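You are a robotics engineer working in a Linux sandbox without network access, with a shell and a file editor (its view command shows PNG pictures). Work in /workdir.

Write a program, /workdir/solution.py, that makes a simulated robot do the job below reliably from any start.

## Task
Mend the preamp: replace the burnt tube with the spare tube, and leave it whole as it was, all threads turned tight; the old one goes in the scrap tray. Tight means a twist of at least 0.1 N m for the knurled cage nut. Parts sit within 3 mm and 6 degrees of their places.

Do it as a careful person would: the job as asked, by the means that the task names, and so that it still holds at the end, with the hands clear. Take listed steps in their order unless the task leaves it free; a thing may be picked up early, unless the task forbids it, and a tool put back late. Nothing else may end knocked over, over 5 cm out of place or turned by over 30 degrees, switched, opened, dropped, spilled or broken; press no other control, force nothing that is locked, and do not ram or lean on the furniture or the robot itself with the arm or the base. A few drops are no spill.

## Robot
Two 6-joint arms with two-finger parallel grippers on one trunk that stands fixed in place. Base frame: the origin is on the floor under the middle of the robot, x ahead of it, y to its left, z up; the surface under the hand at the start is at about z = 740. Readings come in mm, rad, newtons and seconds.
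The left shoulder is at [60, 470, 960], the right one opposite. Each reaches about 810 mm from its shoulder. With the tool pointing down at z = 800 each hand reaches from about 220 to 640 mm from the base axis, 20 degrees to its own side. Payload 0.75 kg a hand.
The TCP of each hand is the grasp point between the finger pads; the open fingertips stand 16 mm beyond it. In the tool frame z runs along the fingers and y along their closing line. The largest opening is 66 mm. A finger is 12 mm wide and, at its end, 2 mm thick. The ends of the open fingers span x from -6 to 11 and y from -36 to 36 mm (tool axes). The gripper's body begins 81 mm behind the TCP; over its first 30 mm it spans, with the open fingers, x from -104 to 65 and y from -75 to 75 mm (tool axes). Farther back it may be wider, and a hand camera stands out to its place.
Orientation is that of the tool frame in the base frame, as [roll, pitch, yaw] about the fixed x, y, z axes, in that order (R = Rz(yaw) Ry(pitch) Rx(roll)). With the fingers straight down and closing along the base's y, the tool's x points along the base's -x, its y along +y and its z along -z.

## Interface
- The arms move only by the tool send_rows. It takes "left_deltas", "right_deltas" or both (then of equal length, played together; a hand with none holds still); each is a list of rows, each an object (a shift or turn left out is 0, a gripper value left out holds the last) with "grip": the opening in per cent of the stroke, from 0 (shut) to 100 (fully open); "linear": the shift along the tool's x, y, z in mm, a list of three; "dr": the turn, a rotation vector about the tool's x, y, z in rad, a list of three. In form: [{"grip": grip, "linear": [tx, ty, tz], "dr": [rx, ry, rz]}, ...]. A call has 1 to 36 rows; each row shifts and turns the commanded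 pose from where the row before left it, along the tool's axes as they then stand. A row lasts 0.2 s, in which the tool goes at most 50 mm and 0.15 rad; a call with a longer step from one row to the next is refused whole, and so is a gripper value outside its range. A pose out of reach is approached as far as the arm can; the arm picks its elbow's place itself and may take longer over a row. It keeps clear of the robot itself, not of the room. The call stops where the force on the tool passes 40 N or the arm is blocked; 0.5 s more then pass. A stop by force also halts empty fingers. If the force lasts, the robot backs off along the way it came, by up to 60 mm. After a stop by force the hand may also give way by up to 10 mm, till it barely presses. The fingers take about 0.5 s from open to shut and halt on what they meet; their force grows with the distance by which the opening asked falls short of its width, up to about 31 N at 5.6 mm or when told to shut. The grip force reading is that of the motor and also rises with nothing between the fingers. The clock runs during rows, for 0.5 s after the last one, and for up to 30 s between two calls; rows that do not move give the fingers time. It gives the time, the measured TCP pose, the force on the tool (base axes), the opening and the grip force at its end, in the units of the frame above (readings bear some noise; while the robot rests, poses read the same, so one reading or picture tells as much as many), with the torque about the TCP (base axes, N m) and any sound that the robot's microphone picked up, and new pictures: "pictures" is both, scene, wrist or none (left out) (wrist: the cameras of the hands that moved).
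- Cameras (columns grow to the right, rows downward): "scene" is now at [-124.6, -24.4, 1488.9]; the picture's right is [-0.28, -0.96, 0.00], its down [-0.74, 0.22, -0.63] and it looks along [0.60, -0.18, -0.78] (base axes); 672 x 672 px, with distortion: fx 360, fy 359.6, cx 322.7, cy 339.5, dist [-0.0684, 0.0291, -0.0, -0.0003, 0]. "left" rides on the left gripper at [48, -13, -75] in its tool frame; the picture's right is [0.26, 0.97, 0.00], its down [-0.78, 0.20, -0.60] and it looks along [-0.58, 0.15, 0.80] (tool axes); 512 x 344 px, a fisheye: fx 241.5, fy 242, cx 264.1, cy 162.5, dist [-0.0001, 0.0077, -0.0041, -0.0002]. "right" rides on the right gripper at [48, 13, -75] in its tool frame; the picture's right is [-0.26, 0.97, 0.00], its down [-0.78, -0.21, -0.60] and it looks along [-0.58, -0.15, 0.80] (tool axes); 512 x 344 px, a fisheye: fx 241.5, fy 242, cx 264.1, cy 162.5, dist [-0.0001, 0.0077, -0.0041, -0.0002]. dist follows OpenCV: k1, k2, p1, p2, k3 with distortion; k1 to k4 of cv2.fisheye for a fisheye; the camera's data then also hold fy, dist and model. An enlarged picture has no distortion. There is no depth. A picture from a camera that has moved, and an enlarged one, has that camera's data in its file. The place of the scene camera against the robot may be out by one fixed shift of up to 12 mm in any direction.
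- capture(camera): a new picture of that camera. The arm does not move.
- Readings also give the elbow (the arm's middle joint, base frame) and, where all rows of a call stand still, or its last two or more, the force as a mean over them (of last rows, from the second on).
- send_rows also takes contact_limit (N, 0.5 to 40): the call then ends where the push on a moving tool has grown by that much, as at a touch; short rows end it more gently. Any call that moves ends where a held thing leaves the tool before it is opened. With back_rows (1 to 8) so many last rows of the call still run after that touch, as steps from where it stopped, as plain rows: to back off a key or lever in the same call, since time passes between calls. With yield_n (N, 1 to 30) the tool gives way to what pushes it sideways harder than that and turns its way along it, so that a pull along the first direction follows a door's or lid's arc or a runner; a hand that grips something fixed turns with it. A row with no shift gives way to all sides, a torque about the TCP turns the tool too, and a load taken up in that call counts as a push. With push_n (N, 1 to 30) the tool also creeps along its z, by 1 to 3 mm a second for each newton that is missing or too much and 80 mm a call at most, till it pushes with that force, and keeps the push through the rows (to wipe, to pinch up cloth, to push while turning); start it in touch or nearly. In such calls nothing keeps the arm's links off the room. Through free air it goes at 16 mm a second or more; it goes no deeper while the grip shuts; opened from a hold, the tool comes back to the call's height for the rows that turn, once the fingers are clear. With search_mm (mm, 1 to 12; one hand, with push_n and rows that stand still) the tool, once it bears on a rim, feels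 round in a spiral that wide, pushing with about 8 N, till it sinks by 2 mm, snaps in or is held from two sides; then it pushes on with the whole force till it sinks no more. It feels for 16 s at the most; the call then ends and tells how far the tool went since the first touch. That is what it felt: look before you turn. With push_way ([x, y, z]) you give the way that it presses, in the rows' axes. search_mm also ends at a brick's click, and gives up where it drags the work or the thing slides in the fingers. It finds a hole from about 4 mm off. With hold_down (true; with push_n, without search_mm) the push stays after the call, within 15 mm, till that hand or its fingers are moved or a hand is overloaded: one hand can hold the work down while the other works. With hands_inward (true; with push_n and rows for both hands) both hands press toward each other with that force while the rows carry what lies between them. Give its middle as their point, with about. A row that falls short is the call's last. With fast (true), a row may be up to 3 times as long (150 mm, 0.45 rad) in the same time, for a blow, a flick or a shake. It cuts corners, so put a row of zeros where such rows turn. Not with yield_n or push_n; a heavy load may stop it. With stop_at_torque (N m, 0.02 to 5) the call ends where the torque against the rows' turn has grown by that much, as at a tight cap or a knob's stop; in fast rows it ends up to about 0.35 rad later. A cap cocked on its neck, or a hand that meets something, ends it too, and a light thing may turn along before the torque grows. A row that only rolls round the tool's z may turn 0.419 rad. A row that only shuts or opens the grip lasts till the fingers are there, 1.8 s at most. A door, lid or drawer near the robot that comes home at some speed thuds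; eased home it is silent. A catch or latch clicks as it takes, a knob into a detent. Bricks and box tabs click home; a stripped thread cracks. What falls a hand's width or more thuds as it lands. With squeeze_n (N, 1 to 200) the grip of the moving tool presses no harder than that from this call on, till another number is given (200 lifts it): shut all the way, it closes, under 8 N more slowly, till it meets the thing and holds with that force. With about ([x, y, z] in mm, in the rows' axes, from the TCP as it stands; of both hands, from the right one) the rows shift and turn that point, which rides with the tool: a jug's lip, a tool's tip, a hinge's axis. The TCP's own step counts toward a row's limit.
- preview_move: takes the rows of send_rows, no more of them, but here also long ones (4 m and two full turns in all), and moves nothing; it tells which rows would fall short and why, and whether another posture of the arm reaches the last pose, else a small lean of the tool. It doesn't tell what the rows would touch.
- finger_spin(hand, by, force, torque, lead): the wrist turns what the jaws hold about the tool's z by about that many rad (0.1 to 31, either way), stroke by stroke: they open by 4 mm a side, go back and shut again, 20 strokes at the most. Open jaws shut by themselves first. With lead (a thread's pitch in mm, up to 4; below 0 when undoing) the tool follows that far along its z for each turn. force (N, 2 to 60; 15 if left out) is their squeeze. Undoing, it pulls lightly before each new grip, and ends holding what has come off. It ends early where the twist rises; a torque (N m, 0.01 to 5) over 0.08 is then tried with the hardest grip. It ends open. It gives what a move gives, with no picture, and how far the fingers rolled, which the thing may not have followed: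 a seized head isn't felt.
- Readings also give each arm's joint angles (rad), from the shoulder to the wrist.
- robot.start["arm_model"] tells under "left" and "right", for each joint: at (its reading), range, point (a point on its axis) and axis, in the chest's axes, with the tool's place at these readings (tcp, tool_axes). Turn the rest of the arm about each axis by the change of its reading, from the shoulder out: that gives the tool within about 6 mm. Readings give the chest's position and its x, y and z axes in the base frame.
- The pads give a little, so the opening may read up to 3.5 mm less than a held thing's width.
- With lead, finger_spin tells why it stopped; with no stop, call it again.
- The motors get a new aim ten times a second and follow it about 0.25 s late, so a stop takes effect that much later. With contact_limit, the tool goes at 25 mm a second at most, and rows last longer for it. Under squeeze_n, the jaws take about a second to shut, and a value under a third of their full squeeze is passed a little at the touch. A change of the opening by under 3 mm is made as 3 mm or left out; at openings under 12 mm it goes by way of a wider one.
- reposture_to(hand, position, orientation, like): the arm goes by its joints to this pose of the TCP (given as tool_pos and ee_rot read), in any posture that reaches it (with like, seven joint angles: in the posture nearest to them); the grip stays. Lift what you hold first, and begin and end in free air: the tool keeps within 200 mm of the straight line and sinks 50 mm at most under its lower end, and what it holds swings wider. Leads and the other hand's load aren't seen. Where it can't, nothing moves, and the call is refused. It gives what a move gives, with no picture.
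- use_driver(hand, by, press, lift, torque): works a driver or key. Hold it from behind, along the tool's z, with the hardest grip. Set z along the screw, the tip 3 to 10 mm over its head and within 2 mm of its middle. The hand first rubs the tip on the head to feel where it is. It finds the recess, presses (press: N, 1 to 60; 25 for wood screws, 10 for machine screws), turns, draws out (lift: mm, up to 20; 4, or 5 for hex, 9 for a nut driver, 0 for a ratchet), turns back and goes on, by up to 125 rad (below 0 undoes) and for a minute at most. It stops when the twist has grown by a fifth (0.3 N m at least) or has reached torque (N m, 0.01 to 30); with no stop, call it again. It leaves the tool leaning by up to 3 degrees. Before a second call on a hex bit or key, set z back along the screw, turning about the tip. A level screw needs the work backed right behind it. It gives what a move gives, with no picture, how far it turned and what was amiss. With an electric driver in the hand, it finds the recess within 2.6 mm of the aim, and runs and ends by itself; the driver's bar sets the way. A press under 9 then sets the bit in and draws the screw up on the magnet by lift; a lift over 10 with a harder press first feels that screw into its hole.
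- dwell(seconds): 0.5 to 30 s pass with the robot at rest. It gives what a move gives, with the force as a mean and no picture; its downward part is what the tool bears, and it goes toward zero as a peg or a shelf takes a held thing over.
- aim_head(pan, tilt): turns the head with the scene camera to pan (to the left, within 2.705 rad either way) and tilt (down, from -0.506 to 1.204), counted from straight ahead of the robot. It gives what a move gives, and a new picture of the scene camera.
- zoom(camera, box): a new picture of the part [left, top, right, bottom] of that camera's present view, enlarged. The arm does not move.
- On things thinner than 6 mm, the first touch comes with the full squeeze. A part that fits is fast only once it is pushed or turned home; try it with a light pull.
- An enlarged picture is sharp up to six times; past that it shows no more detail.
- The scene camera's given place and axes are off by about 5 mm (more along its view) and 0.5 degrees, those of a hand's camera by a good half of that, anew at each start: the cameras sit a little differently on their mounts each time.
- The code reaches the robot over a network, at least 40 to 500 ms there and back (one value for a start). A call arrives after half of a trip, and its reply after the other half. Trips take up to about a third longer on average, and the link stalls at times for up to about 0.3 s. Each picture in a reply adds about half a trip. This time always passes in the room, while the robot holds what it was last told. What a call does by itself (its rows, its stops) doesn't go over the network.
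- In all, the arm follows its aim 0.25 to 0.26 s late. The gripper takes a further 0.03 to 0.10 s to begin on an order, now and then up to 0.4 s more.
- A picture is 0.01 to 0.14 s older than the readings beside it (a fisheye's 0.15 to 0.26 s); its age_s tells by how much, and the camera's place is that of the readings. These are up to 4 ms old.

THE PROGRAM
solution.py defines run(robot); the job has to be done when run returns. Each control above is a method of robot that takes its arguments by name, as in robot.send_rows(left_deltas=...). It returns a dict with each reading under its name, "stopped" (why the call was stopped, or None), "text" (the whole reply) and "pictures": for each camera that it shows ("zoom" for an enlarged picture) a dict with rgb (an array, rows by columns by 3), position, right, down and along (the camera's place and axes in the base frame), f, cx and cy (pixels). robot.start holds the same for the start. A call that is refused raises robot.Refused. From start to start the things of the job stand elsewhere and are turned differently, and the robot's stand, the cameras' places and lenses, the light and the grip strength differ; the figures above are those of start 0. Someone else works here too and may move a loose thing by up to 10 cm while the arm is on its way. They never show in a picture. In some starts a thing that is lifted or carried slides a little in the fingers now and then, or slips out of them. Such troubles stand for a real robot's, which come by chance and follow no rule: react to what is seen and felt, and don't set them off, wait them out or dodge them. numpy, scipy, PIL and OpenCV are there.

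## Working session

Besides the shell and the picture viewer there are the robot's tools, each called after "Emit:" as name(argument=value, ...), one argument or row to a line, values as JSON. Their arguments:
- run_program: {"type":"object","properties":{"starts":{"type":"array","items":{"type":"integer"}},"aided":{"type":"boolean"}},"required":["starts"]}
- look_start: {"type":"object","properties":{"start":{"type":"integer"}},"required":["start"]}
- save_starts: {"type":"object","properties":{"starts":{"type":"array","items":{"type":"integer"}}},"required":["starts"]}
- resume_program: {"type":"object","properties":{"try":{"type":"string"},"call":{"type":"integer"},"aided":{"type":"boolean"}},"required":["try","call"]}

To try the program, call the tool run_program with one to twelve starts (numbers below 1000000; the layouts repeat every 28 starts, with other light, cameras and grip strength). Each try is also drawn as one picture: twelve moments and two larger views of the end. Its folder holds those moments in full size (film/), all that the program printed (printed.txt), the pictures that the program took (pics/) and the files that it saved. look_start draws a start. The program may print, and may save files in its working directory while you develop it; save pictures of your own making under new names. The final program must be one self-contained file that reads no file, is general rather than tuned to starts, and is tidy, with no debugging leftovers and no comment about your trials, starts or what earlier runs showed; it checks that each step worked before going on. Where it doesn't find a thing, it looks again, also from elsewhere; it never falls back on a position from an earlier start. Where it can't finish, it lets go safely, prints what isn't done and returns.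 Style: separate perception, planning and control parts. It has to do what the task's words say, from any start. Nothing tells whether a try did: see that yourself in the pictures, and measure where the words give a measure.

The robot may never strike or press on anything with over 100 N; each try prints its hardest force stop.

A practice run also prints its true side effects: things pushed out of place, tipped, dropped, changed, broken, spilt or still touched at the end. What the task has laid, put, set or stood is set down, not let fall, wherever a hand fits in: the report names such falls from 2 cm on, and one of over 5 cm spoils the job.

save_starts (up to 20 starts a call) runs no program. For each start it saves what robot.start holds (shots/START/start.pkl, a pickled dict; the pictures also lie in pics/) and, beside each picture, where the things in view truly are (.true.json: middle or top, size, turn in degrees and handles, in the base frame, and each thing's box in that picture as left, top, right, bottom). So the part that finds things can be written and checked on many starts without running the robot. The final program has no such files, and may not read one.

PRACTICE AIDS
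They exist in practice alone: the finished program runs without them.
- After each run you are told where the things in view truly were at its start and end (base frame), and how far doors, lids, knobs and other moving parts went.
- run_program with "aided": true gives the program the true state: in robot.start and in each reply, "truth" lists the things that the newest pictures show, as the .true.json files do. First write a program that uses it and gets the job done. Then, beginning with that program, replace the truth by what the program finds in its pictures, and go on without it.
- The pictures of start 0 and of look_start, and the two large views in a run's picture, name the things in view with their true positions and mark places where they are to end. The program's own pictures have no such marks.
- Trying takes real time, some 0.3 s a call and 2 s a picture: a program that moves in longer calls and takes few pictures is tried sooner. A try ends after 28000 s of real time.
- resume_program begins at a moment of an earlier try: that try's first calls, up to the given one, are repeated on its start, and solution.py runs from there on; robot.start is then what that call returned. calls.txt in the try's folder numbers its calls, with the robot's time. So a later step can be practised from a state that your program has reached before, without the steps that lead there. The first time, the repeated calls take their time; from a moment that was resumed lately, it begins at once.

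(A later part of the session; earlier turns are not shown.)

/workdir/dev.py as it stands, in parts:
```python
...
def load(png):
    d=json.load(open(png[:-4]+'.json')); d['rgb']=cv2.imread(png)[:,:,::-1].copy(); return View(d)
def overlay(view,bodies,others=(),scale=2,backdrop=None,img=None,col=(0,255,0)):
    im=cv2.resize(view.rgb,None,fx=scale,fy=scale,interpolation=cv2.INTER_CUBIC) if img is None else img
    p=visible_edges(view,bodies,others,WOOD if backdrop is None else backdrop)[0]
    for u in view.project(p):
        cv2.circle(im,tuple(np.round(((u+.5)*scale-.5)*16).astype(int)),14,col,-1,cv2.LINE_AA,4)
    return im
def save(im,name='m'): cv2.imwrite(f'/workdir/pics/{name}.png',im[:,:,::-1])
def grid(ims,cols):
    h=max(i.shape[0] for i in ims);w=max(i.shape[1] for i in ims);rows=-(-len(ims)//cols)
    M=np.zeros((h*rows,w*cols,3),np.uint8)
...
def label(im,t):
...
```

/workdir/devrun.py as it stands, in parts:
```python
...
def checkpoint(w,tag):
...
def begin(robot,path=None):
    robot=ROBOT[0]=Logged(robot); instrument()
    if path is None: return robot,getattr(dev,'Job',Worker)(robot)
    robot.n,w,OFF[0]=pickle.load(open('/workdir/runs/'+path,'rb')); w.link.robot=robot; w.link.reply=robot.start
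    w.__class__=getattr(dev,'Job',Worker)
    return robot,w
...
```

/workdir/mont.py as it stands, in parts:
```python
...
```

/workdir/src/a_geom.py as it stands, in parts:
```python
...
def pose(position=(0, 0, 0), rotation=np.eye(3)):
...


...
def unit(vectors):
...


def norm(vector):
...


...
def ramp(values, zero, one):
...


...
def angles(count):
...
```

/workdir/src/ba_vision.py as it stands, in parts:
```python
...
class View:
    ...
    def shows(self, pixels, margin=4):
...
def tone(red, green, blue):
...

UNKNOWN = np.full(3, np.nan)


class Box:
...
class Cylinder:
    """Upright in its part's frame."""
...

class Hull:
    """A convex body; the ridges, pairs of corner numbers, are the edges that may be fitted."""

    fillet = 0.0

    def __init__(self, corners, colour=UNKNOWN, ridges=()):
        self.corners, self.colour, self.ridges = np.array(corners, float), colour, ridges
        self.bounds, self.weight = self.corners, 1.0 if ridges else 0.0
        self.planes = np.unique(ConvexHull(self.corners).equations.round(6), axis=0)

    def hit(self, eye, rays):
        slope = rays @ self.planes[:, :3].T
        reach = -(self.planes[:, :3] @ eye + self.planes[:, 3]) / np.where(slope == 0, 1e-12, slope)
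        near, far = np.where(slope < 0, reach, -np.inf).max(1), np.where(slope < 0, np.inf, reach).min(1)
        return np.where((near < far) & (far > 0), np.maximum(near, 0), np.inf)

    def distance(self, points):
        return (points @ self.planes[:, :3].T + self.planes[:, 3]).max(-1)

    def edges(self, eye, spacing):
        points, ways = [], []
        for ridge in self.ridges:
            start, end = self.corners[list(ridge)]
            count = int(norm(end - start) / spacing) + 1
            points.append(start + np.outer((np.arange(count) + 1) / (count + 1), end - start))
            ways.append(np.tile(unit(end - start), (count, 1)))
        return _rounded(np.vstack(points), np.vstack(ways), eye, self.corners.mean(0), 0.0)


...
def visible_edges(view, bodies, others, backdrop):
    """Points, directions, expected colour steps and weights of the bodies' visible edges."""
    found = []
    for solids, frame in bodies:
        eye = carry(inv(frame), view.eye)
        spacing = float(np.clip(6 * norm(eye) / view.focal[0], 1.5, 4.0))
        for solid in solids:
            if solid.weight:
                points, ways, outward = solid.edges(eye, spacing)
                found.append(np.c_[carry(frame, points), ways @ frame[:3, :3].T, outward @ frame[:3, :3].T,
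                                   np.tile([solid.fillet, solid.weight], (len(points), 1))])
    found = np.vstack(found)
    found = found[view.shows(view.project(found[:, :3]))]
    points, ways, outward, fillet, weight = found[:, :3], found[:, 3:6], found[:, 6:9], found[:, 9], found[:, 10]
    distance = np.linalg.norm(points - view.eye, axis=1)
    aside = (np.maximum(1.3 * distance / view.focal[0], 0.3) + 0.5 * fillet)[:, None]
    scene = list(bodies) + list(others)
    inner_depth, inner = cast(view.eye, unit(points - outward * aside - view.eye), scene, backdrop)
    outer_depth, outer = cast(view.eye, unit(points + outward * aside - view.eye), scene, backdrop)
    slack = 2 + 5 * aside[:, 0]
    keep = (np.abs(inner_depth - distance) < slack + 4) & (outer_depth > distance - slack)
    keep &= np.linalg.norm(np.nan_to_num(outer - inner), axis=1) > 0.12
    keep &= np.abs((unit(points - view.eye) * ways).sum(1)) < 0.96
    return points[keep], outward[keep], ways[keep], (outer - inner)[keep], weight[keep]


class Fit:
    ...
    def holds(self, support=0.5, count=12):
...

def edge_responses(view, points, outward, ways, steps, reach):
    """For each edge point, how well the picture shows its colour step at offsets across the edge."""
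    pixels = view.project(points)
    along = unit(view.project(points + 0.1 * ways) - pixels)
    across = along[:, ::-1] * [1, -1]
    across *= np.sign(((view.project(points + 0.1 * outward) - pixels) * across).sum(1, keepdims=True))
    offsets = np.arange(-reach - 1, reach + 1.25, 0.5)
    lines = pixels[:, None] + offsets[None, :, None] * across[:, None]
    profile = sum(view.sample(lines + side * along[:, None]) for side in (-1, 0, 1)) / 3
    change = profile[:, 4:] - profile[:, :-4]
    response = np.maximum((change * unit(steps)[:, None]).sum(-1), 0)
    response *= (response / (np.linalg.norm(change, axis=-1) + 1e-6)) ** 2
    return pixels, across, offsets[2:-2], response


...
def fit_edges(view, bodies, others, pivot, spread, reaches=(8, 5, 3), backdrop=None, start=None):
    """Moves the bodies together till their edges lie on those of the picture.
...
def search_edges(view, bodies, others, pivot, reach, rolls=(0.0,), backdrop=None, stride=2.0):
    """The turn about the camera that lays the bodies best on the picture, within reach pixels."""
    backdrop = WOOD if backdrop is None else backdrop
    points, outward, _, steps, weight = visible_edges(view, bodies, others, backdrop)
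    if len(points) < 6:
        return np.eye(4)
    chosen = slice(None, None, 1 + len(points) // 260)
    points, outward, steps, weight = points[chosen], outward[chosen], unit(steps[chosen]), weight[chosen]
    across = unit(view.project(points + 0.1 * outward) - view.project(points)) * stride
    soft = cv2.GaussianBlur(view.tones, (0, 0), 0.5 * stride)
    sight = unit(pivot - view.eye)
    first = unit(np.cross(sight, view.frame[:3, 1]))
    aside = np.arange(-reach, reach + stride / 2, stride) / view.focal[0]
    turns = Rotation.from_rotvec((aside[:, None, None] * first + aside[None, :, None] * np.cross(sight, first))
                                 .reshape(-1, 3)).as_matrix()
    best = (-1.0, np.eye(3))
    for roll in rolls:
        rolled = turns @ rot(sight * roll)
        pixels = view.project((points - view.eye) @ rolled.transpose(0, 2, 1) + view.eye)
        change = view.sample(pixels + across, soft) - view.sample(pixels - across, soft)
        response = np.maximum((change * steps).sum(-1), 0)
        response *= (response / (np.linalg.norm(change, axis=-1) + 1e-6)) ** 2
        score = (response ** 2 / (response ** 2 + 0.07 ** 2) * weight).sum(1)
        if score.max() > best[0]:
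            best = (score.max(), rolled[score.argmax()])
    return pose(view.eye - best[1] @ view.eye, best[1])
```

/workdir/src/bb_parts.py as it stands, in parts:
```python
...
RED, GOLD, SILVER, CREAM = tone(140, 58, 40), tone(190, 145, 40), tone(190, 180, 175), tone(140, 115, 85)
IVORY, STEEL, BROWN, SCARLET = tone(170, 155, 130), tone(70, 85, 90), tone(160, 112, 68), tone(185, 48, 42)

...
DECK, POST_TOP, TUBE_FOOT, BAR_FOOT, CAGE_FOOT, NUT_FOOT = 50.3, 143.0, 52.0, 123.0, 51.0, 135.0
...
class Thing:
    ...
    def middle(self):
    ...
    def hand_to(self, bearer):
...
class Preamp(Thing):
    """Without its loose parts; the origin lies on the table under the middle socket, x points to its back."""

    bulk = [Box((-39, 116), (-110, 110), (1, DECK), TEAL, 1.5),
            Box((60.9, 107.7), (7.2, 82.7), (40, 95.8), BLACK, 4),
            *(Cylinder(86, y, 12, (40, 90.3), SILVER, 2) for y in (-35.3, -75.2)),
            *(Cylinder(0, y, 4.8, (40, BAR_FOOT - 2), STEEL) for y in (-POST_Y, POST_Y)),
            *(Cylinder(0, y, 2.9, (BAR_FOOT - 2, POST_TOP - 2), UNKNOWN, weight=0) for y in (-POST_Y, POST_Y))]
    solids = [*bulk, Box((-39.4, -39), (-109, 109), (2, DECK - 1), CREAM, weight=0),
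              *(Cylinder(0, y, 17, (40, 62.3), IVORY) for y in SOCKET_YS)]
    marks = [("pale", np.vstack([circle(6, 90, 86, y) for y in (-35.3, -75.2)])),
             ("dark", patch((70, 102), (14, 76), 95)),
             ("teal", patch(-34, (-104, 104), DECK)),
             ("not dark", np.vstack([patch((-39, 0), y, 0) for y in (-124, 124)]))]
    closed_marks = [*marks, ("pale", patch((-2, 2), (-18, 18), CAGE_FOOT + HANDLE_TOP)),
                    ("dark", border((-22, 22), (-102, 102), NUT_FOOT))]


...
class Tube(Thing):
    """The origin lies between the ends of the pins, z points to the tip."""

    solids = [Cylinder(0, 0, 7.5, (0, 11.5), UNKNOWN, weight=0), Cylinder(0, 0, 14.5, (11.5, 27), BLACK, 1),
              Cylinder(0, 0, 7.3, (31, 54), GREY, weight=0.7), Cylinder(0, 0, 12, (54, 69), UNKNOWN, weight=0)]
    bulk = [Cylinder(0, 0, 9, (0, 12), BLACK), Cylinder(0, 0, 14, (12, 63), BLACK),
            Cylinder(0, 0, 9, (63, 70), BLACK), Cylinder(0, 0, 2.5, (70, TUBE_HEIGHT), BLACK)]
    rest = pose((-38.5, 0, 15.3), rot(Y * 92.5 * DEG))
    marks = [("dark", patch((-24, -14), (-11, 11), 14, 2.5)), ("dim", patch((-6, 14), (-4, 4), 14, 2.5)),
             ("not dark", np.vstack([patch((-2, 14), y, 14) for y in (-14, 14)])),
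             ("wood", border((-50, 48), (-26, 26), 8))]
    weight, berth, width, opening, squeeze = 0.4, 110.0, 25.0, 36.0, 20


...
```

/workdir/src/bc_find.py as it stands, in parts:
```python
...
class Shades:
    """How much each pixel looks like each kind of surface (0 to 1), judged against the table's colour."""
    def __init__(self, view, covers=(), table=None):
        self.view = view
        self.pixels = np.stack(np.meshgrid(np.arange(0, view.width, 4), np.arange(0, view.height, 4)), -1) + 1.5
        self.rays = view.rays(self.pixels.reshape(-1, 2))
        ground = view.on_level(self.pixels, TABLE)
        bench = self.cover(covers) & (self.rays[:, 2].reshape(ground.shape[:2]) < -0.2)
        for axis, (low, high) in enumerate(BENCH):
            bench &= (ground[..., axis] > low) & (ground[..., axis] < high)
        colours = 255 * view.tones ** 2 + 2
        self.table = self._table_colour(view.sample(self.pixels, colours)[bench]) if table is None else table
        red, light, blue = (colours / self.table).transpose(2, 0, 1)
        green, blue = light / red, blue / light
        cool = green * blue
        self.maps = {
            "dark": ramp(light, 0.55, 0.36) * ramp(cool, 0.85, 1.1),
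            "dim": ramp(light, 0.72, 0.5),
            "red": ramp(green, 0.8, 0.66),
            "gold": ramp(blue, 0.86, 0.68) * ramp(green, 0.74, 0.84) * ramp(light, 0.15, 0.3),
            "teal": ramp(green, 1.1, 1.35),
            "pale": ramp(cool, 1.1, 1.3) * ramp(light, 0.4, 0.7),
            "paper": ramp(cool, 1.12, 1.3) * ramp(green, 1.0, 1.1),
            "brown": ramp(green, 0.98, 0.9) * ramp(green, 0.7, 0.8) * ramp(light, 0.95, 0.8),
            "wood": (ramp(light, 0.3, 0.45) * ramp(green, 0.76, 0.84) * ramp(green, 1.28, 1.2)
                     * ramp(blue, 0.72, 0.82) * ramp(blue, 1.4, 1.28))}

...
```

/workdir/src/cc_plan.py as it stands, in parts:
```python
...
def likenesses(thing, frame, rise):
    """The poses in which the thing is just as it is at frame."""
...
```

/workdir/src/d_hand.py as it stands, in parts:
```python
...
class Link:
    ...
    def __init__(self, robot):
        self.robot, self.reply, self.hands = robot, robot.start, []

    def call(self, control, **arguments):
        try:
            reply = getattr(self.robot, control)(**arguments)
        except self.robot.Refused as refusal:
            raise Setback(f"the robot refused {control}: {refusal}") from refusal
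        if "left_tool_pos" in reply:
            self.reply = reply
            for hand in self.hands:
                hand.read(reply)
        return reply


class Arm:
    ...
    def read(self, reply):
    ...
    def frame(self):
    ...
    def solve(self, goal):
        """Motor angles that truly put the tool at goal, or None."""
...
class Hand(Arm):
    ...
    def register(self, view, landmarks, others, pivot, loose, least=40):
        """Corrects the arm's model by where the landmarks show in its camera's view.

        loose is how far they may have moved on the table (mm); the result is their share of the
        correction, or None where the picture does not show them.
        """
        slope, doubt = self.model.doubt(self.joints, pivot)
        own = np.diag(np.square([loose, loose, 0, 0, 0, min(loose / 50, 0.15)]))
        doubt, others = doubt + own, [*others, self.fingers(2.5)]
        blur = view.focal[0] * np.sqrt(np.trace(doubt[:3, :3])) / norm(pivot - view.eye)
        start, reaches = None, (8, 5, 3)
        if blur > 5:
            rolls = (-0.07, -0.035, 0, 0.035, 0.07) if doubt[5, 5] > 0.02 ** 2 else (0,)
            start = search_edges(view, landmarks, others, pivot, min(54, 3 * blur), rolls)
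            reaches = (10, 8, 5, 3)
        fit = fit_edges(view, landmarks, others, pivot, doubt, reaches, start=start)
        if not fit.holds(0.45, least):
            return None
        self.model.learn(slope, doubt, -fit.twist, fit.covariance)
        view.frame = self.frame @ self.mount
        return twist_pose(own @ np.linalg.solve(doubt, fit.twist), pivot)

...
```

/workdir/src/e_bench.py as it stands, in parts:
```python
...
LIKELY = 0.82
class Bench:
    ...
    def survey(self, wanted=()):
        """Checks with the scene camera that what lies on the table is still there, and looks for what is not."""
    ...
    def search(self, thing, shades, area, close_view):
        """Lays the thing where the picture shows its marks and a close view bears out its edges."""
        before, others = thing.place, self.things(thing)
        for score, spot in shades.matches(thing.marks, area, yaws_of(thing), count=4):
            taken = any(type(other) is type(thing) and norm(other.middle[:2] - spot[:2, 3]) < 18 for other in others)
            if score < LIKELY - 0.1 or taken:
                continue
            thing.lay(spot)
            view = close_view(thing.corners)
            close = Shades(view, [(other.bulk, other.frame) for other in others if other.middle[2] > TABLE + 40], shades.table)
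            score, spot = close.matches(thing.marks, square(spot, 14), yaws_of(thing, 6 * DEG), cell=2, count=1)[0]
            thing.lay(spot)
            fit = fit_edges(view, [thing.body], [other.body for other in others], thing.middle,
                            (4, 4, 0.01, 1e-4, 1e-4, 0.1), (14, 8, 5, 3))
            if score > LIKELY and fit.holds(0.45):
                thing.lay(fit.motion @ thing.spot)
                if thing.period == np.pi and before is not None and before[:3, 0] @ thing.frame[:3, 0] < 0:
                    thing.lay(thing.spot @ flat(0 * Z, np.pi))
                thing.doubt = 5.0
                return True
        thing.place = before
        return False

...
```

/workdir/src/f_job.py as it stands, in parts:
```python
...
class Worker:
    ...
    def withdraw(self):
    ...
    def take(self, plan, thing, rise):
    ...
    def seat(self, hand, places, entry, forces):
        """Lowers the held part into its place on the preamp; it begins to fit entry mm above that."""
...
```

View /workdir/pics/m.png

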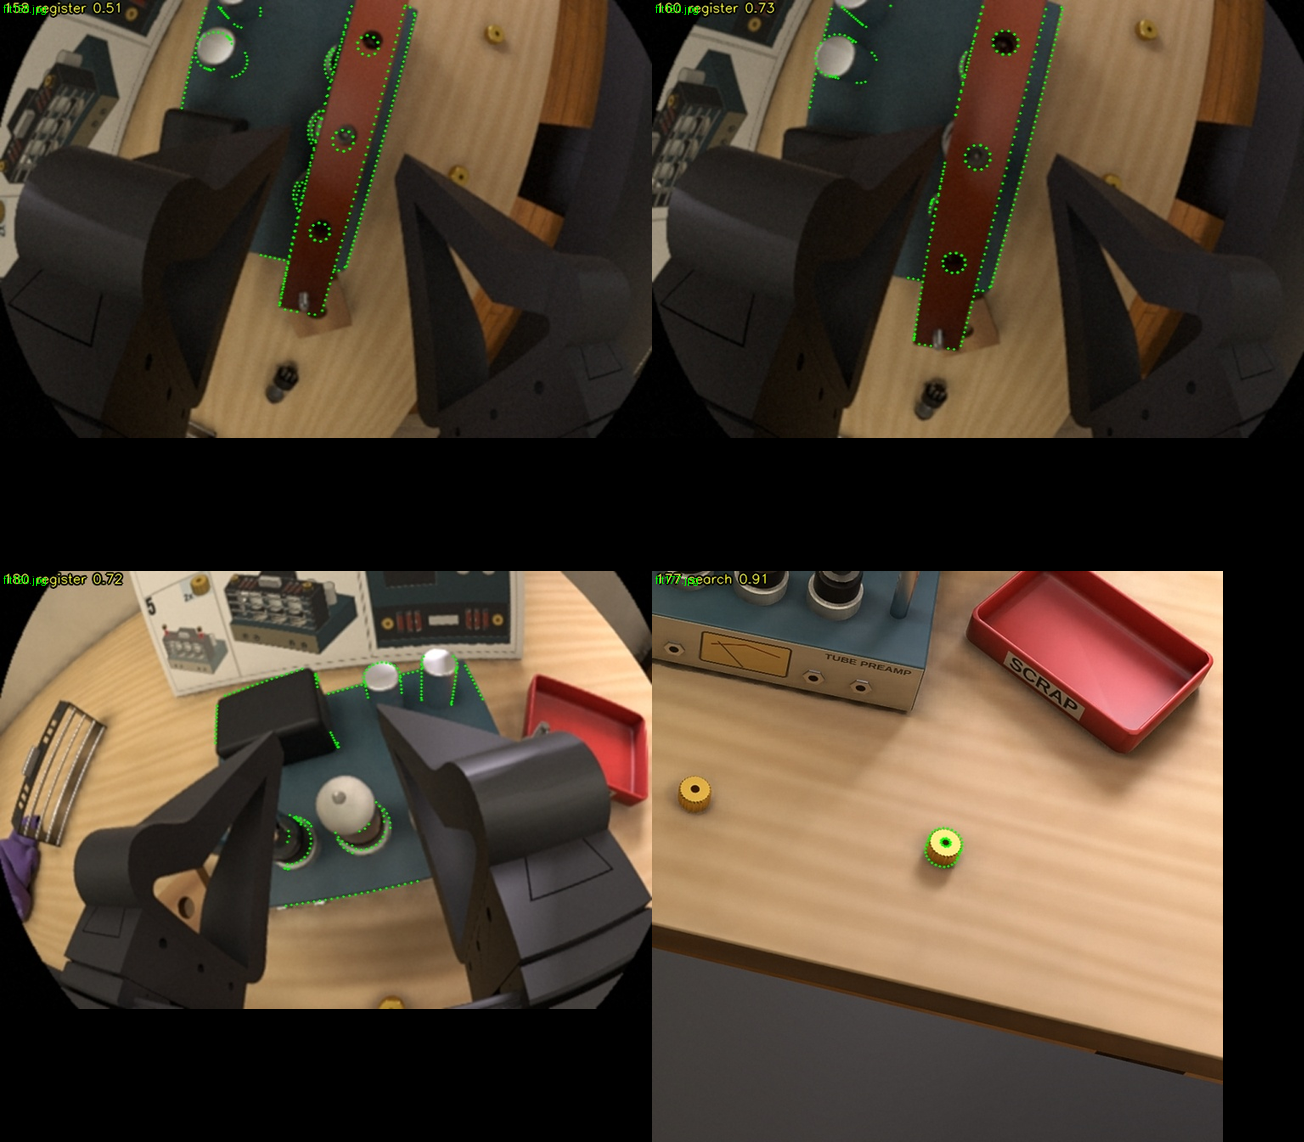

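```bash
cd /workdir; cat > t13.py <<'E'
from dev import *
def lo(p):
    v,bodies,others,pivot,spread=pickle.load(open(p,'rb'))
    v.tones=cv2.GaussianBlur(np.sqrt(v.rgb.astype(np.float32)/255),(0,0),0.7); return v,bodies,others,pivot,spread
if __name__=='__main__':
  for p in sys.argv[1:]:
    v,bodies,others,pivot,doubt=lo(p)
    blur=v.focal[0]*np.sqrt(np.trace(doubt[:3,:3]))/norm(pivot-v.eye)
    print(p,'blur',blur,np.sqrt(np.diag(doubt))*[1,1,1,57,57,57])
    for name,start,re in (('none',None,(8,5,3)),('none10',None,(10,8,5,3)),('none14',None,(14,10,8,5,3)),('search',search_edges(v,bodies,others,pivot,max(8,3*blur)),(10,8,5,3)),('search',search_edges(v,bodies,others,pivot,max(14,3*blur)),(6,4,3))):
        f=fit_edges(v,bodies,others,pivot,doubt,re,start=start); print('  ',name,f.count,round(f.support,2),f.twist[:3],np.degrees(f.twist[3:]), 'chi',round(float(np.sqrt(f.twist@np.linalg.solve(doubt,f.twist))),1))
E
python t13.py runs/023_start2/fit{140,158,160,180,182}.pkl runs/022_start2/fit{089,091}.pkl
```

```text
runs/023_start2/fit140.pkl blur 3.138954372077207 [1.93 1.35 1.18 0.36 0.53 0.42]
   none 546 0.75 [-2.15  2.49 -3.36] [ 0.59  0.71 -0.18] chi 3.6
   none10 546 0.75 [-2.15  2.48 -3.36] [ 0.59  0.71 -0.18] chi 3.6
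   none14 546 0.75 [-2.15  2.48 -3.36] [ 0.59  0.72 -0.18] chi 3.6
   search 546 0.75 [-2.15  2.48 -3.36] [ 0.59  0.72 -0.18] chi 3.6
   search 546 0.75 [-2.15  2.48 -3.36] [ 0.59  0.72 -0.18] chi 3.6
runs/023_start2/fit158.pkl blur 2.5139869146650615 [1.16 1.1  1.11 0.32 0.34 0.33]
   none 370 0.51 [-6.31 -3.05  0.69] [-0.54  0.61 -0.18] chi 6.2
   none10 365 0.62 [-6.58 -4.24  1.43] [-0.54  0.41 -0.49] chi 7.2
   none14 365 0.63 [-6.58 -4.25  1.44] [-0.54  0.41 -0.48] chi 7.2
   search 365 0.63 [-6.58 -4.26  1.43] [-0.54  0.41 -0.49] chi 7.2
   search 364 0.63 [-6.58 -4.21  1.38] [-0.54  0.42 -0.48] chi 7.2
runs/023_start2/fit160.pkl blur 1.8820309514960887 [0.59 0.74 0.84 0.27 0.23 0.3 ]
   none 332 0.73 [ 4.59  1.75 -0.48] [-0.04 -0.22  0.41] chi 8.3
   none10 331 0.73 [ 4.59  1.76 -0.5 ] [-0.04 -0.22  0.41] chi 8.3
   none14 331 0.73 [ 4.59  1.78 -0.51] [-0.04 -0.22  0.41] chi 8.3
   search 331 0.73 [ 4.59  1.78 -0.51] [-0.04 -0.22  0.41] chi 8.3
   search 333 0.73 [ 4.6   1.74 -0.49] [-0.04 -0.22  0.41] chi 8.3
runs/023_start2/fit180.pkl blur 4.624316630089672 [1.94 1.82 1.62 0.63 0.46 0.72]
   none 209 0.72 [-5.41  3.97  0.02] [0.22 0.   1.74] chi 3.3
   none10 210 0.71 [-5.41  3.97  0.03] [0.22 0.   1.74] chi 3.3
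   none14 210 0.72 [-5.41  3.97  0.04] [0.22 0.   1.74] chi 3.3
   search 210 0.72 [-5.41  3.97  0.03] [0.22 0.   1.74] chi 3.3
   search 210 0.71 [-5.41  3.97  0.03] [0.22 0.   1.74] chi 3.3
runs/023_start2/fit182.pkl blur 2.2318823729383634 [0.69 0.7  0.83 0.36 0.32 0.37]
   none 193 0.67 [ 2.   -2.23  0.6 ] [-0.37  0.13 -0.7 ] chi 5.1
   none10 193 0.67 [ 2.   -2.23  0.6 ] [-0.37  0.13 -0.7 ] chi 5.2
   none14 193 0.67 [ 2.   -2.23  0.6 ] [-0.36  0.13 -0.7 ] chi 5.1
   search 193 0.67 [ 2.   -2.23  0.6 ] [-0.37  0.13 -0.7 ] chi 5.2
   search 193 0.67 [ 2.   -2.23  0.6 ] [-0.37  0.13 -0.7 ] chi 5.2
runs/022_start2/fit089.pkl blur 3.385532904337623 [1.8  1.81 1.57 0.58 0.6  0.39]
   none 477 0.75 [-2.06 -1.13 -3.92] [ 0.63  0.11 -0.17] chi 3.1
   none10 477 0.75 [-2.06 -1.13 -3.92] [ 0.63  0.11 -0.17] chi 3.1
   none14 477 0.75 [-2.06 -1.13 -3.92] [ 0.63  0.11 -0.17] chi 3.1
   search 477 0.75 [-2.06 -1.13 -3.93] [ 0.63  0.11 -0.17] chi 3.1
   search 476 0.75 [-2.08 -1.14 -3.95] [ 0.63  0.11 -0.17] chi 3.2
runs/022_start2/fit091.pkl blur 1.5312258118859365 [0.71 0.64 0.74 0.28 0.52 0.34]
   none 346 0.77 [ 1.32  2.66 -1.03] [0.06 0.24 0.58] chi 5.2
   none10 347 0.76 [ 1.34  2.67 -1.03] [0.07 0.21 0.57] chi 5.2
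   none14 347 0.76 [ 1.34  2.67 -1.03] [0.07 0.21 0.57] chi 5.2
   search 347 0.76 [ 1.34  2.67 -1.03] [0.07 0.21 0.57] chi 5.2
   search 346 0.77 [ 1.32  2.66 -1.03] [0.06 0.24 0.58] chi 5.2
```

```bash
cd /workdir; cat > t14.py <<'E'
from t13 import *
v,bodies,others,pivot,doubt=lo('runs/023_start2/fit177.pkl')
sh=Shades(v); print('table',sh.table)
for c in ((944-652,846-571),(694-652,794-571)):
    u=(np.array(c)/0.85).astype(int)
    for d in ((-10,0),(10,0),(0,-10),(0,8),(0,18),(-10,16)):
        p=u+d; col=v.rgb[p[1],p[0]].astype(float); r=(col+2)/sh.table
        print(col, 'light %.2f green %.2f blue %.2f'%(r[1],r[1]/r[0],r[2]/r[1]), 'gold %.2f'%sh.maps['gold'][p[1],p[0]])
E
python t14.py
```

```text
table [223.15 181.01 142.1 ]
[255. 236. 134.] light 1.31 green 1.14 blue 0.73 gold 0.74
[255. 239. 137.] light 1.33 green 1.16 blue 0.73 gold 0.69
[255. 250. 153.] light 1.39 green 1.21 blue 0.78 gold 0.47
[254. 235. 132.] light 1.31 green 1.14 blue 0.72 gold 0.76
[121.  71.  16.] light 0.40 green 0.73 blue 0.31 gold 0.00
[115.  67.  14.] light 0.38 green 0.73 blue 0.30 gold 0.00
[224. 175.  69.] light 0.98 green 0.97 blue 0.51 gold 1.00
[225. 178.  70.] light 0.99 green 0.98 blue 0.51 gold 1.00
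[99. 65.  7.] light 0.37 green 0.82 blue 0.17 gold 0.65
[215. 172.  79.] light 0.96 green 0.99 blue 0.59 gold 1.00
[125.  78.  20.] light 0.44 green 0.78 blue 0.35 gold 0.28
[117.  72.  18.] light 0.41 green 0.77 blue 0.34 gold 0.24
```

```bash
cd /workdir; cat > ed.py <<'E'
def sub(p,a,b):
    p='/workdir/'+p; s=open(p).read(); assert a in s,(p,a); assert s.count(a)==1,(p,a,s.count(a)); open(p,'w').write(s.replace(a,b))
def between(p,a,b,new):
    p='/workdir/'+p; s=open(p).read(); i=s.index(a); j=s.index(b,i) if b else len(s); open(p,'w').write(s[:i]+new+s[j:])
E
python - <<'E'
from ed import *
sub('src/bc_find.py','''"gold": ramp(blue, 0.86, 0.68) * ramp(green, 0.74, 0.84) * ramp(light, 0.15, 0.3),''','''"gold": ramp(blue / green, 0.88, 0.72) * ramp(green, 0.6, 0.7) * ramp(light, 0.15, 0.3),''')
sub('src/e_bench.py','''            if score > LIKELY and fit.holds(0.45):''','''            if fit.holds(0.45 if score > LIKELY else 0.75) and score > LIKELY - 0.15:''')
sub('src/d_hand.py','''        self.robot, self.reply, self.hands = robot, robot.start, []
''','''        self.robot, self.reply, self.hands, self.moving = robot, robot.start, [], False
''')
sub('src/d_hand.py','''    def call(self, control, **arguments):
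        try:
''','''    def call(self, control, **arguments):
        """Pictures are older than the readings beside them, so the arms come to rest before one is taken."""
        if self.moving and control in ("capture", "zoom"):
            self.call("dwell", seconds=0.5)
        self.moving = control in ("send_rows", "aim_head")
        try:
''')
between('src/d_hand.py','''        start, reaches = None, (8, 5, 3)''','''        if not fit.holds(0.45, least)''','''        rolls = (-0.07, -0.035, 0, 0.035, 0.07) if doubt[5, 5] > 0.02 ** 2 else (0,)
        start = search_edges(view, landmarks, others, pivot, min(54, 3 * blur), rolls) if blur > 5 else None
        fit = fit_edges(view, landmarks, others, pivot, doubt, (12, 8, 5, 3), start=start)
''')
sub('devrun.py','w.link.reply=robot.start','w.link.reply=robot.start; w.link.moving=True')
E
cat > solution.py <<'E'
import sys; sys.path.insert(0,'/workdir')
from devrun import *
def run(robot):
    robot,w=begin(robot,'023_start2/ck_scrapped.pkl'); b=w.bench
    b.tubes[1].hand_to(b.tray)
    w.withdraw(); b.survey([b.spare])
    socket=likenesses(b.spare,b.preamp.frame@pose((0,0,TUBE_FOOT)),45)
    plan=w.plan(b.spare,45,socket); w.take(plan,b.spare,45); checkpoint(w,'spare')
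    w.seat(plan.hand,socket,11,(3,8,13,18)); checkpoint(w,'plugged')
E
```

```text
(no output)
```

Emit:
resume_program(
  try="023_start2",
  call=193,
  aided=true,
)

```text
start 2: the program ran to its end; ended at 397 s after 42 calls; force stops 0; side effects: none; picture: runs/024_start2/film.png
truly, at the start (base frame, mm): clamp bar middle [457.0, 60.0, 868.0], turned -90.0 degrees; tube cage middle [457.0, 60.0, 841.0], turned -90.0 degrees; left tube middle [457.0, 107.0, 830.0], turned -90.0 degrees; spare tube middle [441.0, 367.0, 754.0], turned 161.0 degrees; right tube middle [457.0, 13.0, 830.0], turned -90.0 degrees; knurled cage nut middle [457.0, 148.0, 881.0], turned -90.0 degrees; knurled cage nut middle [457.0, -28.0, 881.0], turned -90.0 degrees; burnt tube middle [457.0, 60.0, 830.0], turned -90.0 degrees; scrap tray top [490.0, -153.0, 744.0], turned -123.0 degrees; tube stand middle [424.0, 235.0, 749.0], turned -60.0 degrees; scrap tray middle [490.0, -153.0, 753.0], turned -123.0 degrees; tube preamp middle [495.0, 60.0, 811.0], turned -90.0 degrees
truly, at the end (base frame, mm): clamp bar middle [292.0, 253.0, 744.0], turned 91.0 degrees; tube cage middle [626.0, 512.0, 790.0], turned -29.0 degrees; left tube middle [457.0, 107.0, 830.0], turned -90.0 degrees; spare tube middle [457.0, 60.0, 830.0], turned 155.0 degrees; right tube middle [457.0, 13.0, 830.0], turned -90.0 degrees; knurled cage nut middle [322.0, 70.0, 746.0], turned -167.0 degrees; knurled cage nut middle [324.0, -81.0, 746.0], turned -122.0 degrees; burnt tube middle [493.0, -146.0, 758.0], turned 148.0 degrees; scrap tray top [490.0, -152.0, 744.0], turned -123.0 degrees; tube preamp middle [495.0, 60.0, 811.0], turned -90.0 degrees; tube stand middle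 [424.0, 235.0, 749.0], turned -60.0 degrees; scrap tray middle [490.0, -152.0, 753.0], turned -123.0 degrees; preamp leaflet middle [736.0, 49.0, 873.0], turned -103.0 degrees
 0.7 -0.3] [ 0.1 -0.   0.3]
  #209 t366 glide True miss [1.1 0.3 1.3] [-0. -0. -0.] F [12.6  0.4 -8.2]
   fit#211 measure_hold n=35 s=0.69 [0.1 0.1 0.1] [ 0.3 -0.  -0.1]
  #211 t367 measure_hold True open 24.6 [spare tube: est-true [-9.3 -3.1 -0.5] tilt 92.2/92 yaw 76.5/162.0 true [440.0, 367.0, 798.0]]
CHECKPOINT spare call 211 t 367.2
  #213 t377 go left [448.  69. 892.] miss [2.2 0.7 0.5] [ 0.1 -0.6  0.2] q [ 1.05  0.59  1.52 -1.1   0.86 -1.47]
   fit#215 measure_hold n=40 s=0.63 [ 0.7 -0.2  2.1] [0.1 1.8 0. ]
  #215 t378 measure_hold True open 24.6 [spare tube: est-true [ 2.7 -2.2  5.9] tilt 2.4/0 yaw 179.5/155.0 true [452.0, 62.0, 870.0]]
   fit#216 register n=158 s=0.71 [ 1.  -0.9  3. ] [ 0.1 -0.6  0.1]
  #217 t380 glide True miss [ 1.   0.4 -0.5] [ 0.2 -0.3  0. ] F [ 1.8 -1.9  5. ]
   fit#219 measure_hold n=39 s=0.64 [-0.2 -0.   0.5] [ 0.3 -0.2  0.1]
  #219 t381 measure_hold True open 24.6 [spare tube: est-true [ 1.  -2.2  4.7] tilt 0.1/3 yaw 179.8/156.0 true [455.0, 62.0, 843.0]]
   fit#220 register n=146 s=0.67 [-0.3 -0.9  1. ] [ 0.1 -0.1 -0.1]
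  #222 t383 settle [-0.2  0.1 -0.1] [-0.1  0.1  0.3]
  #223 t385 glide True miss [ 0.1  1.5 -4.6] [-0.1  0.4  0.4] F [-6.4  9.4 11.2]
  #224 t386 press [-0. -0. -3.] -> 0.3 open 24.6 F [-2.5  2.1 12.5]
      height [ 0.22 -1.78  4.27  0.   -0.01 -0.01]
   #225 send_rows: None ['heard: snap']
  #225 t388 press [-0. -0. -8.] -> 0.7 open 24.6 F [-5.9  9.1 21.3]
      height [ 1.54 -1.69  3.61  0.   -0.01 -0.01]
  #226 t389 press [ -0.  -0. -13.] -> 0.6 open 24.9 F [-0.3 -4.8 30.3]
      height [ 1.7  -1.9   3.04 -0.   -0.01 -0.02]
  #227 t390 press [ -0.  -0. -18.] -> 4.8 open 25.8 F [-0.6  2.1 34.1]
      height [ 1.44 -1.99 -1.77 -0.   -0.   -0.02]
   fit#230 measure_hold n=41 s=0.69 [-0.2 -0.1  1.8] [-0.1  0.6 -0. ]
  #230 t393 measure_hold True open 25.2 [spare tube: est-true [ 1.3 -1.9 -1. ] tilt 0.6/0 yaw 178.6/155.0 true [457.0, 60.0, 830.0]]
   fit#231 register n=130 s=0.61 [-0.4 -0.6  0.2] [ 0.1 -0.  -0. ]
      SEAT [ 0.99 -1.71 -1.76 -0.01  0.01 -0.02]
  #233 t396 glide True miss [-1.2  0.6  3.3] [ 0.1  0.1 -0.1] F [ 0.   0.5 -9.1]
   fit#235 register n=197 s=0.68 [0.4 0.6 0.3] [ 0.1 -0.   0.3]
   fit#235 measure_seat n=16 s=0.91 [ 1.  -0.4 -0.1] [-0.3 -0.7  0. ]
  #235 t397 measure_seat [ 1.  -0.4 -0.1] [-0.3 -0.7  0. ] [spare tube: est-true [0.2 0.1 0.5] tilt 0.0/0 yaw 179.6/155.0 true [457.0, 60.0, 830.0]]
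      SEAT after [ 0.96 -0.4  -0.08 -0.01 -0.01  0.  ]
CHECKPOINT plugged call 235 t 396.9
```

```bash
cd /workdir; head -22 runs/024_start2/printed.txt | cut -c1-200; python mont.py 3 0.7 runs/024_start2/fit{211,215,219,216,220,235}.jpg
```

```text
  #194 t348 go right [ 250. -550. 1080.] miss [-0.8  0.3 -3.1] [ 0.1  0.4 -0.2] q [-0.45 -0.44  1.94  0.07  1.66 -0.46]
   fit#197 search n=261 s=0.53 [10.6  0.7  0. ] [ 0.  -0.   2.7]
  #197 t348 search scrap tray True 
   fit#198 search n=155 s=0.84 [3.3 2.3 0. ] [-0.  -0.   0.8]
  #198 t348 search cage True [cage: est-true [ 2.8 -0.2  0.2] tilt 0.0/0 yaw 60.8/-29.0 true [626.0, 512.0, 790.0]]
  #198 t348 plan l 1.2: [445. 394. 761.] lean 43 az 77 camdn e1.7 r0.8 -> [448.  69. 848.] lean 50 az 180 camup e1.5 r-1.2
  #200 t356 go left [445. 394. 816.] miss [-0.6 -2.2 -0.8] [-0.3  0.1 -0. ] q [-0.09  0.6   1.75  0.71  1.24 -2.36]
   fit#202 register n=101 s=0.78 [ 4.1 17.3 -2.3] [ 0.2 -0.2 -1.1]
  #202 t357 locate True [spare tube: est-true [-9.1 -3.4 -0.4] tilt 92.5/93 yaw 76.3/161.0 true [441.0, 367.0, 754.0]]
  #203 t359 glide True miss [1.3 0.5 1.2] [-0.3 -0.3 -0. ] F [3.4 1.8 4.6]
   fit#205 register n=77 s=0.64 [ 0.2 -0.5  0.9] [ 0.1 -0.   0.2]
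  #205 t360 locate True [spare tube: est-true [-9.1 -3.5 -0.4] tilt 92.5/93 yaw 76.5/161.0 true [441.0, 367.0, 754.0]]
  #206 t362 glide True miss [-1.8 -0.1 -0.1] [-0.2  0.4 -0.2] F [-10.6  -0.8   6.4]
  #207 t363 settle [-0.5  0.7 -0.3] [ 0.1 -0.   0.3]
  #209 t366 glide True miss [1.1 0.3 1.3] [-0. -0. -0.] F [12.6  0.4 -8.2]
   fit#211 measure_hold n=35 s=0.69 [0.1 0.1 0.1] [ 0.3 -0.  -0.1]
  #211 t367 measure_hold True open 24.6 [spare tube: est-true [-9.3 -3.1 -0.5] tilt 92.2/92 yaw 76.5/162.0 true [440.0, 367.0, 798.0]]
CHECKPOINT spare call 211 t 367.2
  #213 t377 go left [448.  69. 892.] miss [2.2 0.7 0.5] [ 0.1 -0.6  0.2] q [ 1.05  0.59  1.52 -1.1   0.86 -1.47]
   fit#215 measure_hold n=40 s=0.63 [ 0.7 -0.2  2.1] [0.1 1.8 0. ]
  #215 t378 measure_hold True open 24.6 [spare tube: est-true [ 2.7 -2.2  5.9] tilt 2.4/0 yaw 179.5/155.0 true [452.0, 62.0, 870.0]]
   fit#216 register n=158 s=0.71 [ 1.  -0.9  3. ] [ 0.1 -0.6  0.1]
```

View /workdir/pics/m.png

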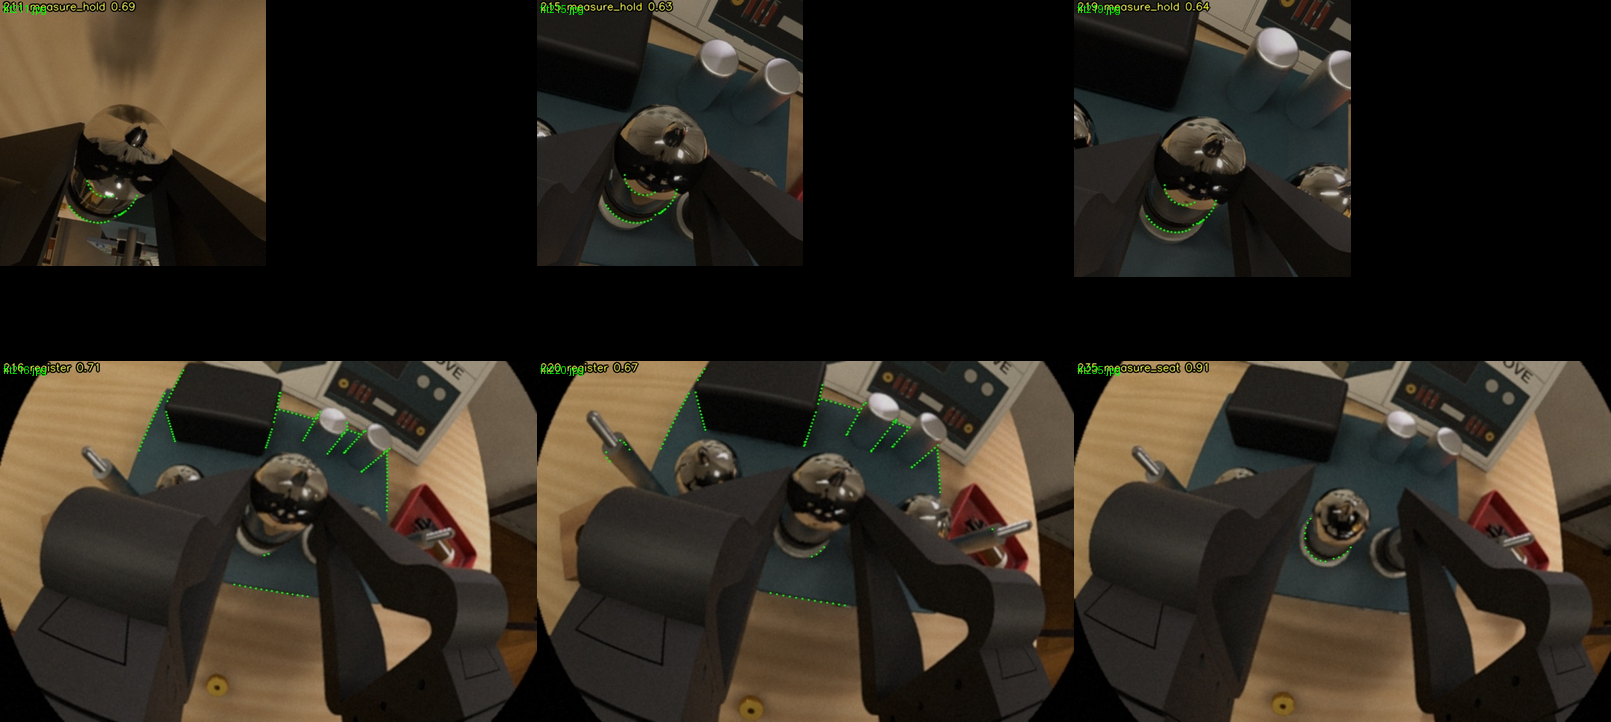

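```bash
cd /workdir; python - <<'E'
from ed import *
sub('src/ba_vision.py','''UNKNOWN = np.full(3, np.nan)
''','''UNKNOWN = np.full(3, np.nan)
SHINY = np.full(3, -1.0)
''')
sub('src/ba_vision.py','''class Hull:''','''class Dome:
    """A ball on its part's upright axis, of which the outline of the upper half shows."""

    fillet, weight = 0.0, 1.0

    def __init__(self, z, radius, colour):
        self.middle, self.radius, self.colour = Z * z, radius, colour

    def hit(self, eye, rays):
        along = rays @ (self.middle - eye)
        square = along ** 2 - norm(self.middle - eye) ** 2 + self.radius ** 2
        return np.where((square > 0) & (along > 0), along - np.sqrt(np.maximum(square, 0)), np.inf)

    def edges(self, eye, spacing):
        sight, sine = unit(eye - self.middle), self.radius / norm(eye - self.middle)
        around = Rotation.from_rotvec(np.outer(angles(int(7 * self.radius / spacing)), sight))
        outward = around.apply(unit(np.cross(sight, X + 0.3 * Y)))
        points = self.middle + self.radius * (sine * sight + np.sqrt(1 - sine ** 2) * outward)
        upper = points[:, 2] > self.middle[2] - 4
        return points[upper], np.cross(sight, outward)[upper], outward[upper]


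class Hull:''')
sub('src/ba_vision.py','''    keep &= np.linalg.norm(np.nan_to_num(outer - inner), axis=1) > 0.12
''','''    shiny = (inner[:, 0] < 0) & (outer[:, 0] >= 0)
    steps = np.where(shiny[:, None] | (outer[:, :1] < 0), 0, np.nan_to_num(outer - inner))
    keep &= shiny | (np.linalg.norm(steps, axis=1) > 0.12)
''')
sub('src/ba_vision.py','''(outer - inner)[keep], weight[keep]''','''steps[keep], weight[keep]''')
sub('src/ba_vision.py','''    """Points, directions, expected colour steps and weights of the bodies' visible edges."""''','''    """Points, directions, expected colour steps (zero: any step) and weights of the bodies' visible edges."""''')
between('src/ba_vision.py','''    response = np.maximum((change * unit(steps)[:, None]).sum(-1), 0)''','''    return pixels, across, offsets[2:-2], response''','''    response = agreement(change, steps[:, None])
''')
sub('src/ba_vision.py','''def edge_responses(''','''def agreement(change, steps):
    """How much of each change of colour goes the way of the expected step."""
    size = np.linalg.norm(change, axis=-1) + 1e-6
    along = np.where(steps.any(-1), np.maximum((change * unit(steps)).sum(-1), 0), 0.9 * size)
    return along * (along / size) ** 2


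def edge_responses(''')
between('src/ba_vision.py','''        response = np.maximum((change * steps).sum(-1), 0)''','''        score = (response ** 2''','''        response = agreement(change, steps)
''')
sub('src/ba_vision.py','unit(steps[chosen])','steps[chosen]')
sub('src/bb_parts.py','''Cylinder(0, 0, 12, (54, 69), UNKNOWN, weight=0)]''','''Dome(58, 13.2, SHINY)]''')
sub('src/bb_parts.py','''(40, BAR_FOOT - 2), STEEL)''','''(40, BAR_FOOT - 2), SHINY, weight=0.6)''')
sub('src/bb_parts.py','''(BAR_FOOT - 2, POST_TOP - 2), UNKNOWN, weight=0)''','''(BAR_FOOT - 2, POST_TOP - 2), SHINY, weight=0.6)''')
sub('src/bb_parts.py','''IVORY, STEEL, BROWN, SCARLET = tone(170, 155, 130), tone(70, 85, 90), tone''','''IVORY, BROWN, SCARLET = tone(170, 155, 130), tone''')
E
cat > t15.py <<'E'
from t13 import *
def renew(bodies):
    out=[]
    for s,f in bodies:
        for c in (Preamp,Cage,Bar,Nut,Tube,Tray):
            if len(s)==len(c.solids) and type(s[0])==type(c.solids[0]) and np.allclose(s[0].bounds,c.solids[0].bounds,atol=1): s=c.solids
        out.append((s,f))
    return out
if __name__=='__main__':
  ims=[]
  for p in sys.argv[2:]:
    v,bodies,others,pivot,doubt=lo(p); bodies=renew(bodies); others=renew(others)
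    f=fit_edges(v,bodies,others,pivot,doubt,(14,10,6,4,3)); print(p,f.count,round(f.support,2),f.twist[:3],np.degrees(f.twist[3:]),np.sqrt(np.diag(f.covariance))*[1,1,1,57,57,57])
    ims.append(label(overlay(v,[(s,f.motion@fr) for s,fr in bodies],others,scale=560/v.width),p[-10:]))
  save(grid(ims,int(sys.argv[1])))
E
python t15.py 3 runs/024_start2/fit{211,215,219,216,220,205}.pkl
```

```text
runs/024_start2/fit211.pkl 56 0.72 [0.42 2.18 0.93] [ 1.3 -0.2 -0.4] [0.14 0.43 0.18 0.38 0.96 0.38]
runs/024_start2/fit215.pkl 56 0.76 [-0.81 -0.27  0.83] [ 0.52 -0.98  0.15] [0.18 0.14 0.43 0.39 0.29 0.99]
runs/024_start2/fit219.pkl 54 0.82 [-1.52  0.24 -0.4 ] [ 0.   -2.66  0.05] [0.19 0.13 0.41 0.38 0.3  0.99]
runs/024_start2/fit216.pkl 172 0.69 [ 1.   -0.85  2.96] [ 0.11 -0.63  0.14] [0.34 0.46 0.54 0.22 0.23 0.25]
runs/024_start2/fit220.pkl 188 0.65 [-0.25 -0.91  1.03] [ 0.05 -0.11 -0.11] [0.23 0.38 0.39 0.18 0.19 0.2 ]
runs/024_start2/fit205.pkl 114 0.56 [0.44 1.4  0.9 ] [-0.21 -0.03  0.36] [0.08 0.35 0.24 0.32 0.47 0.23]
```

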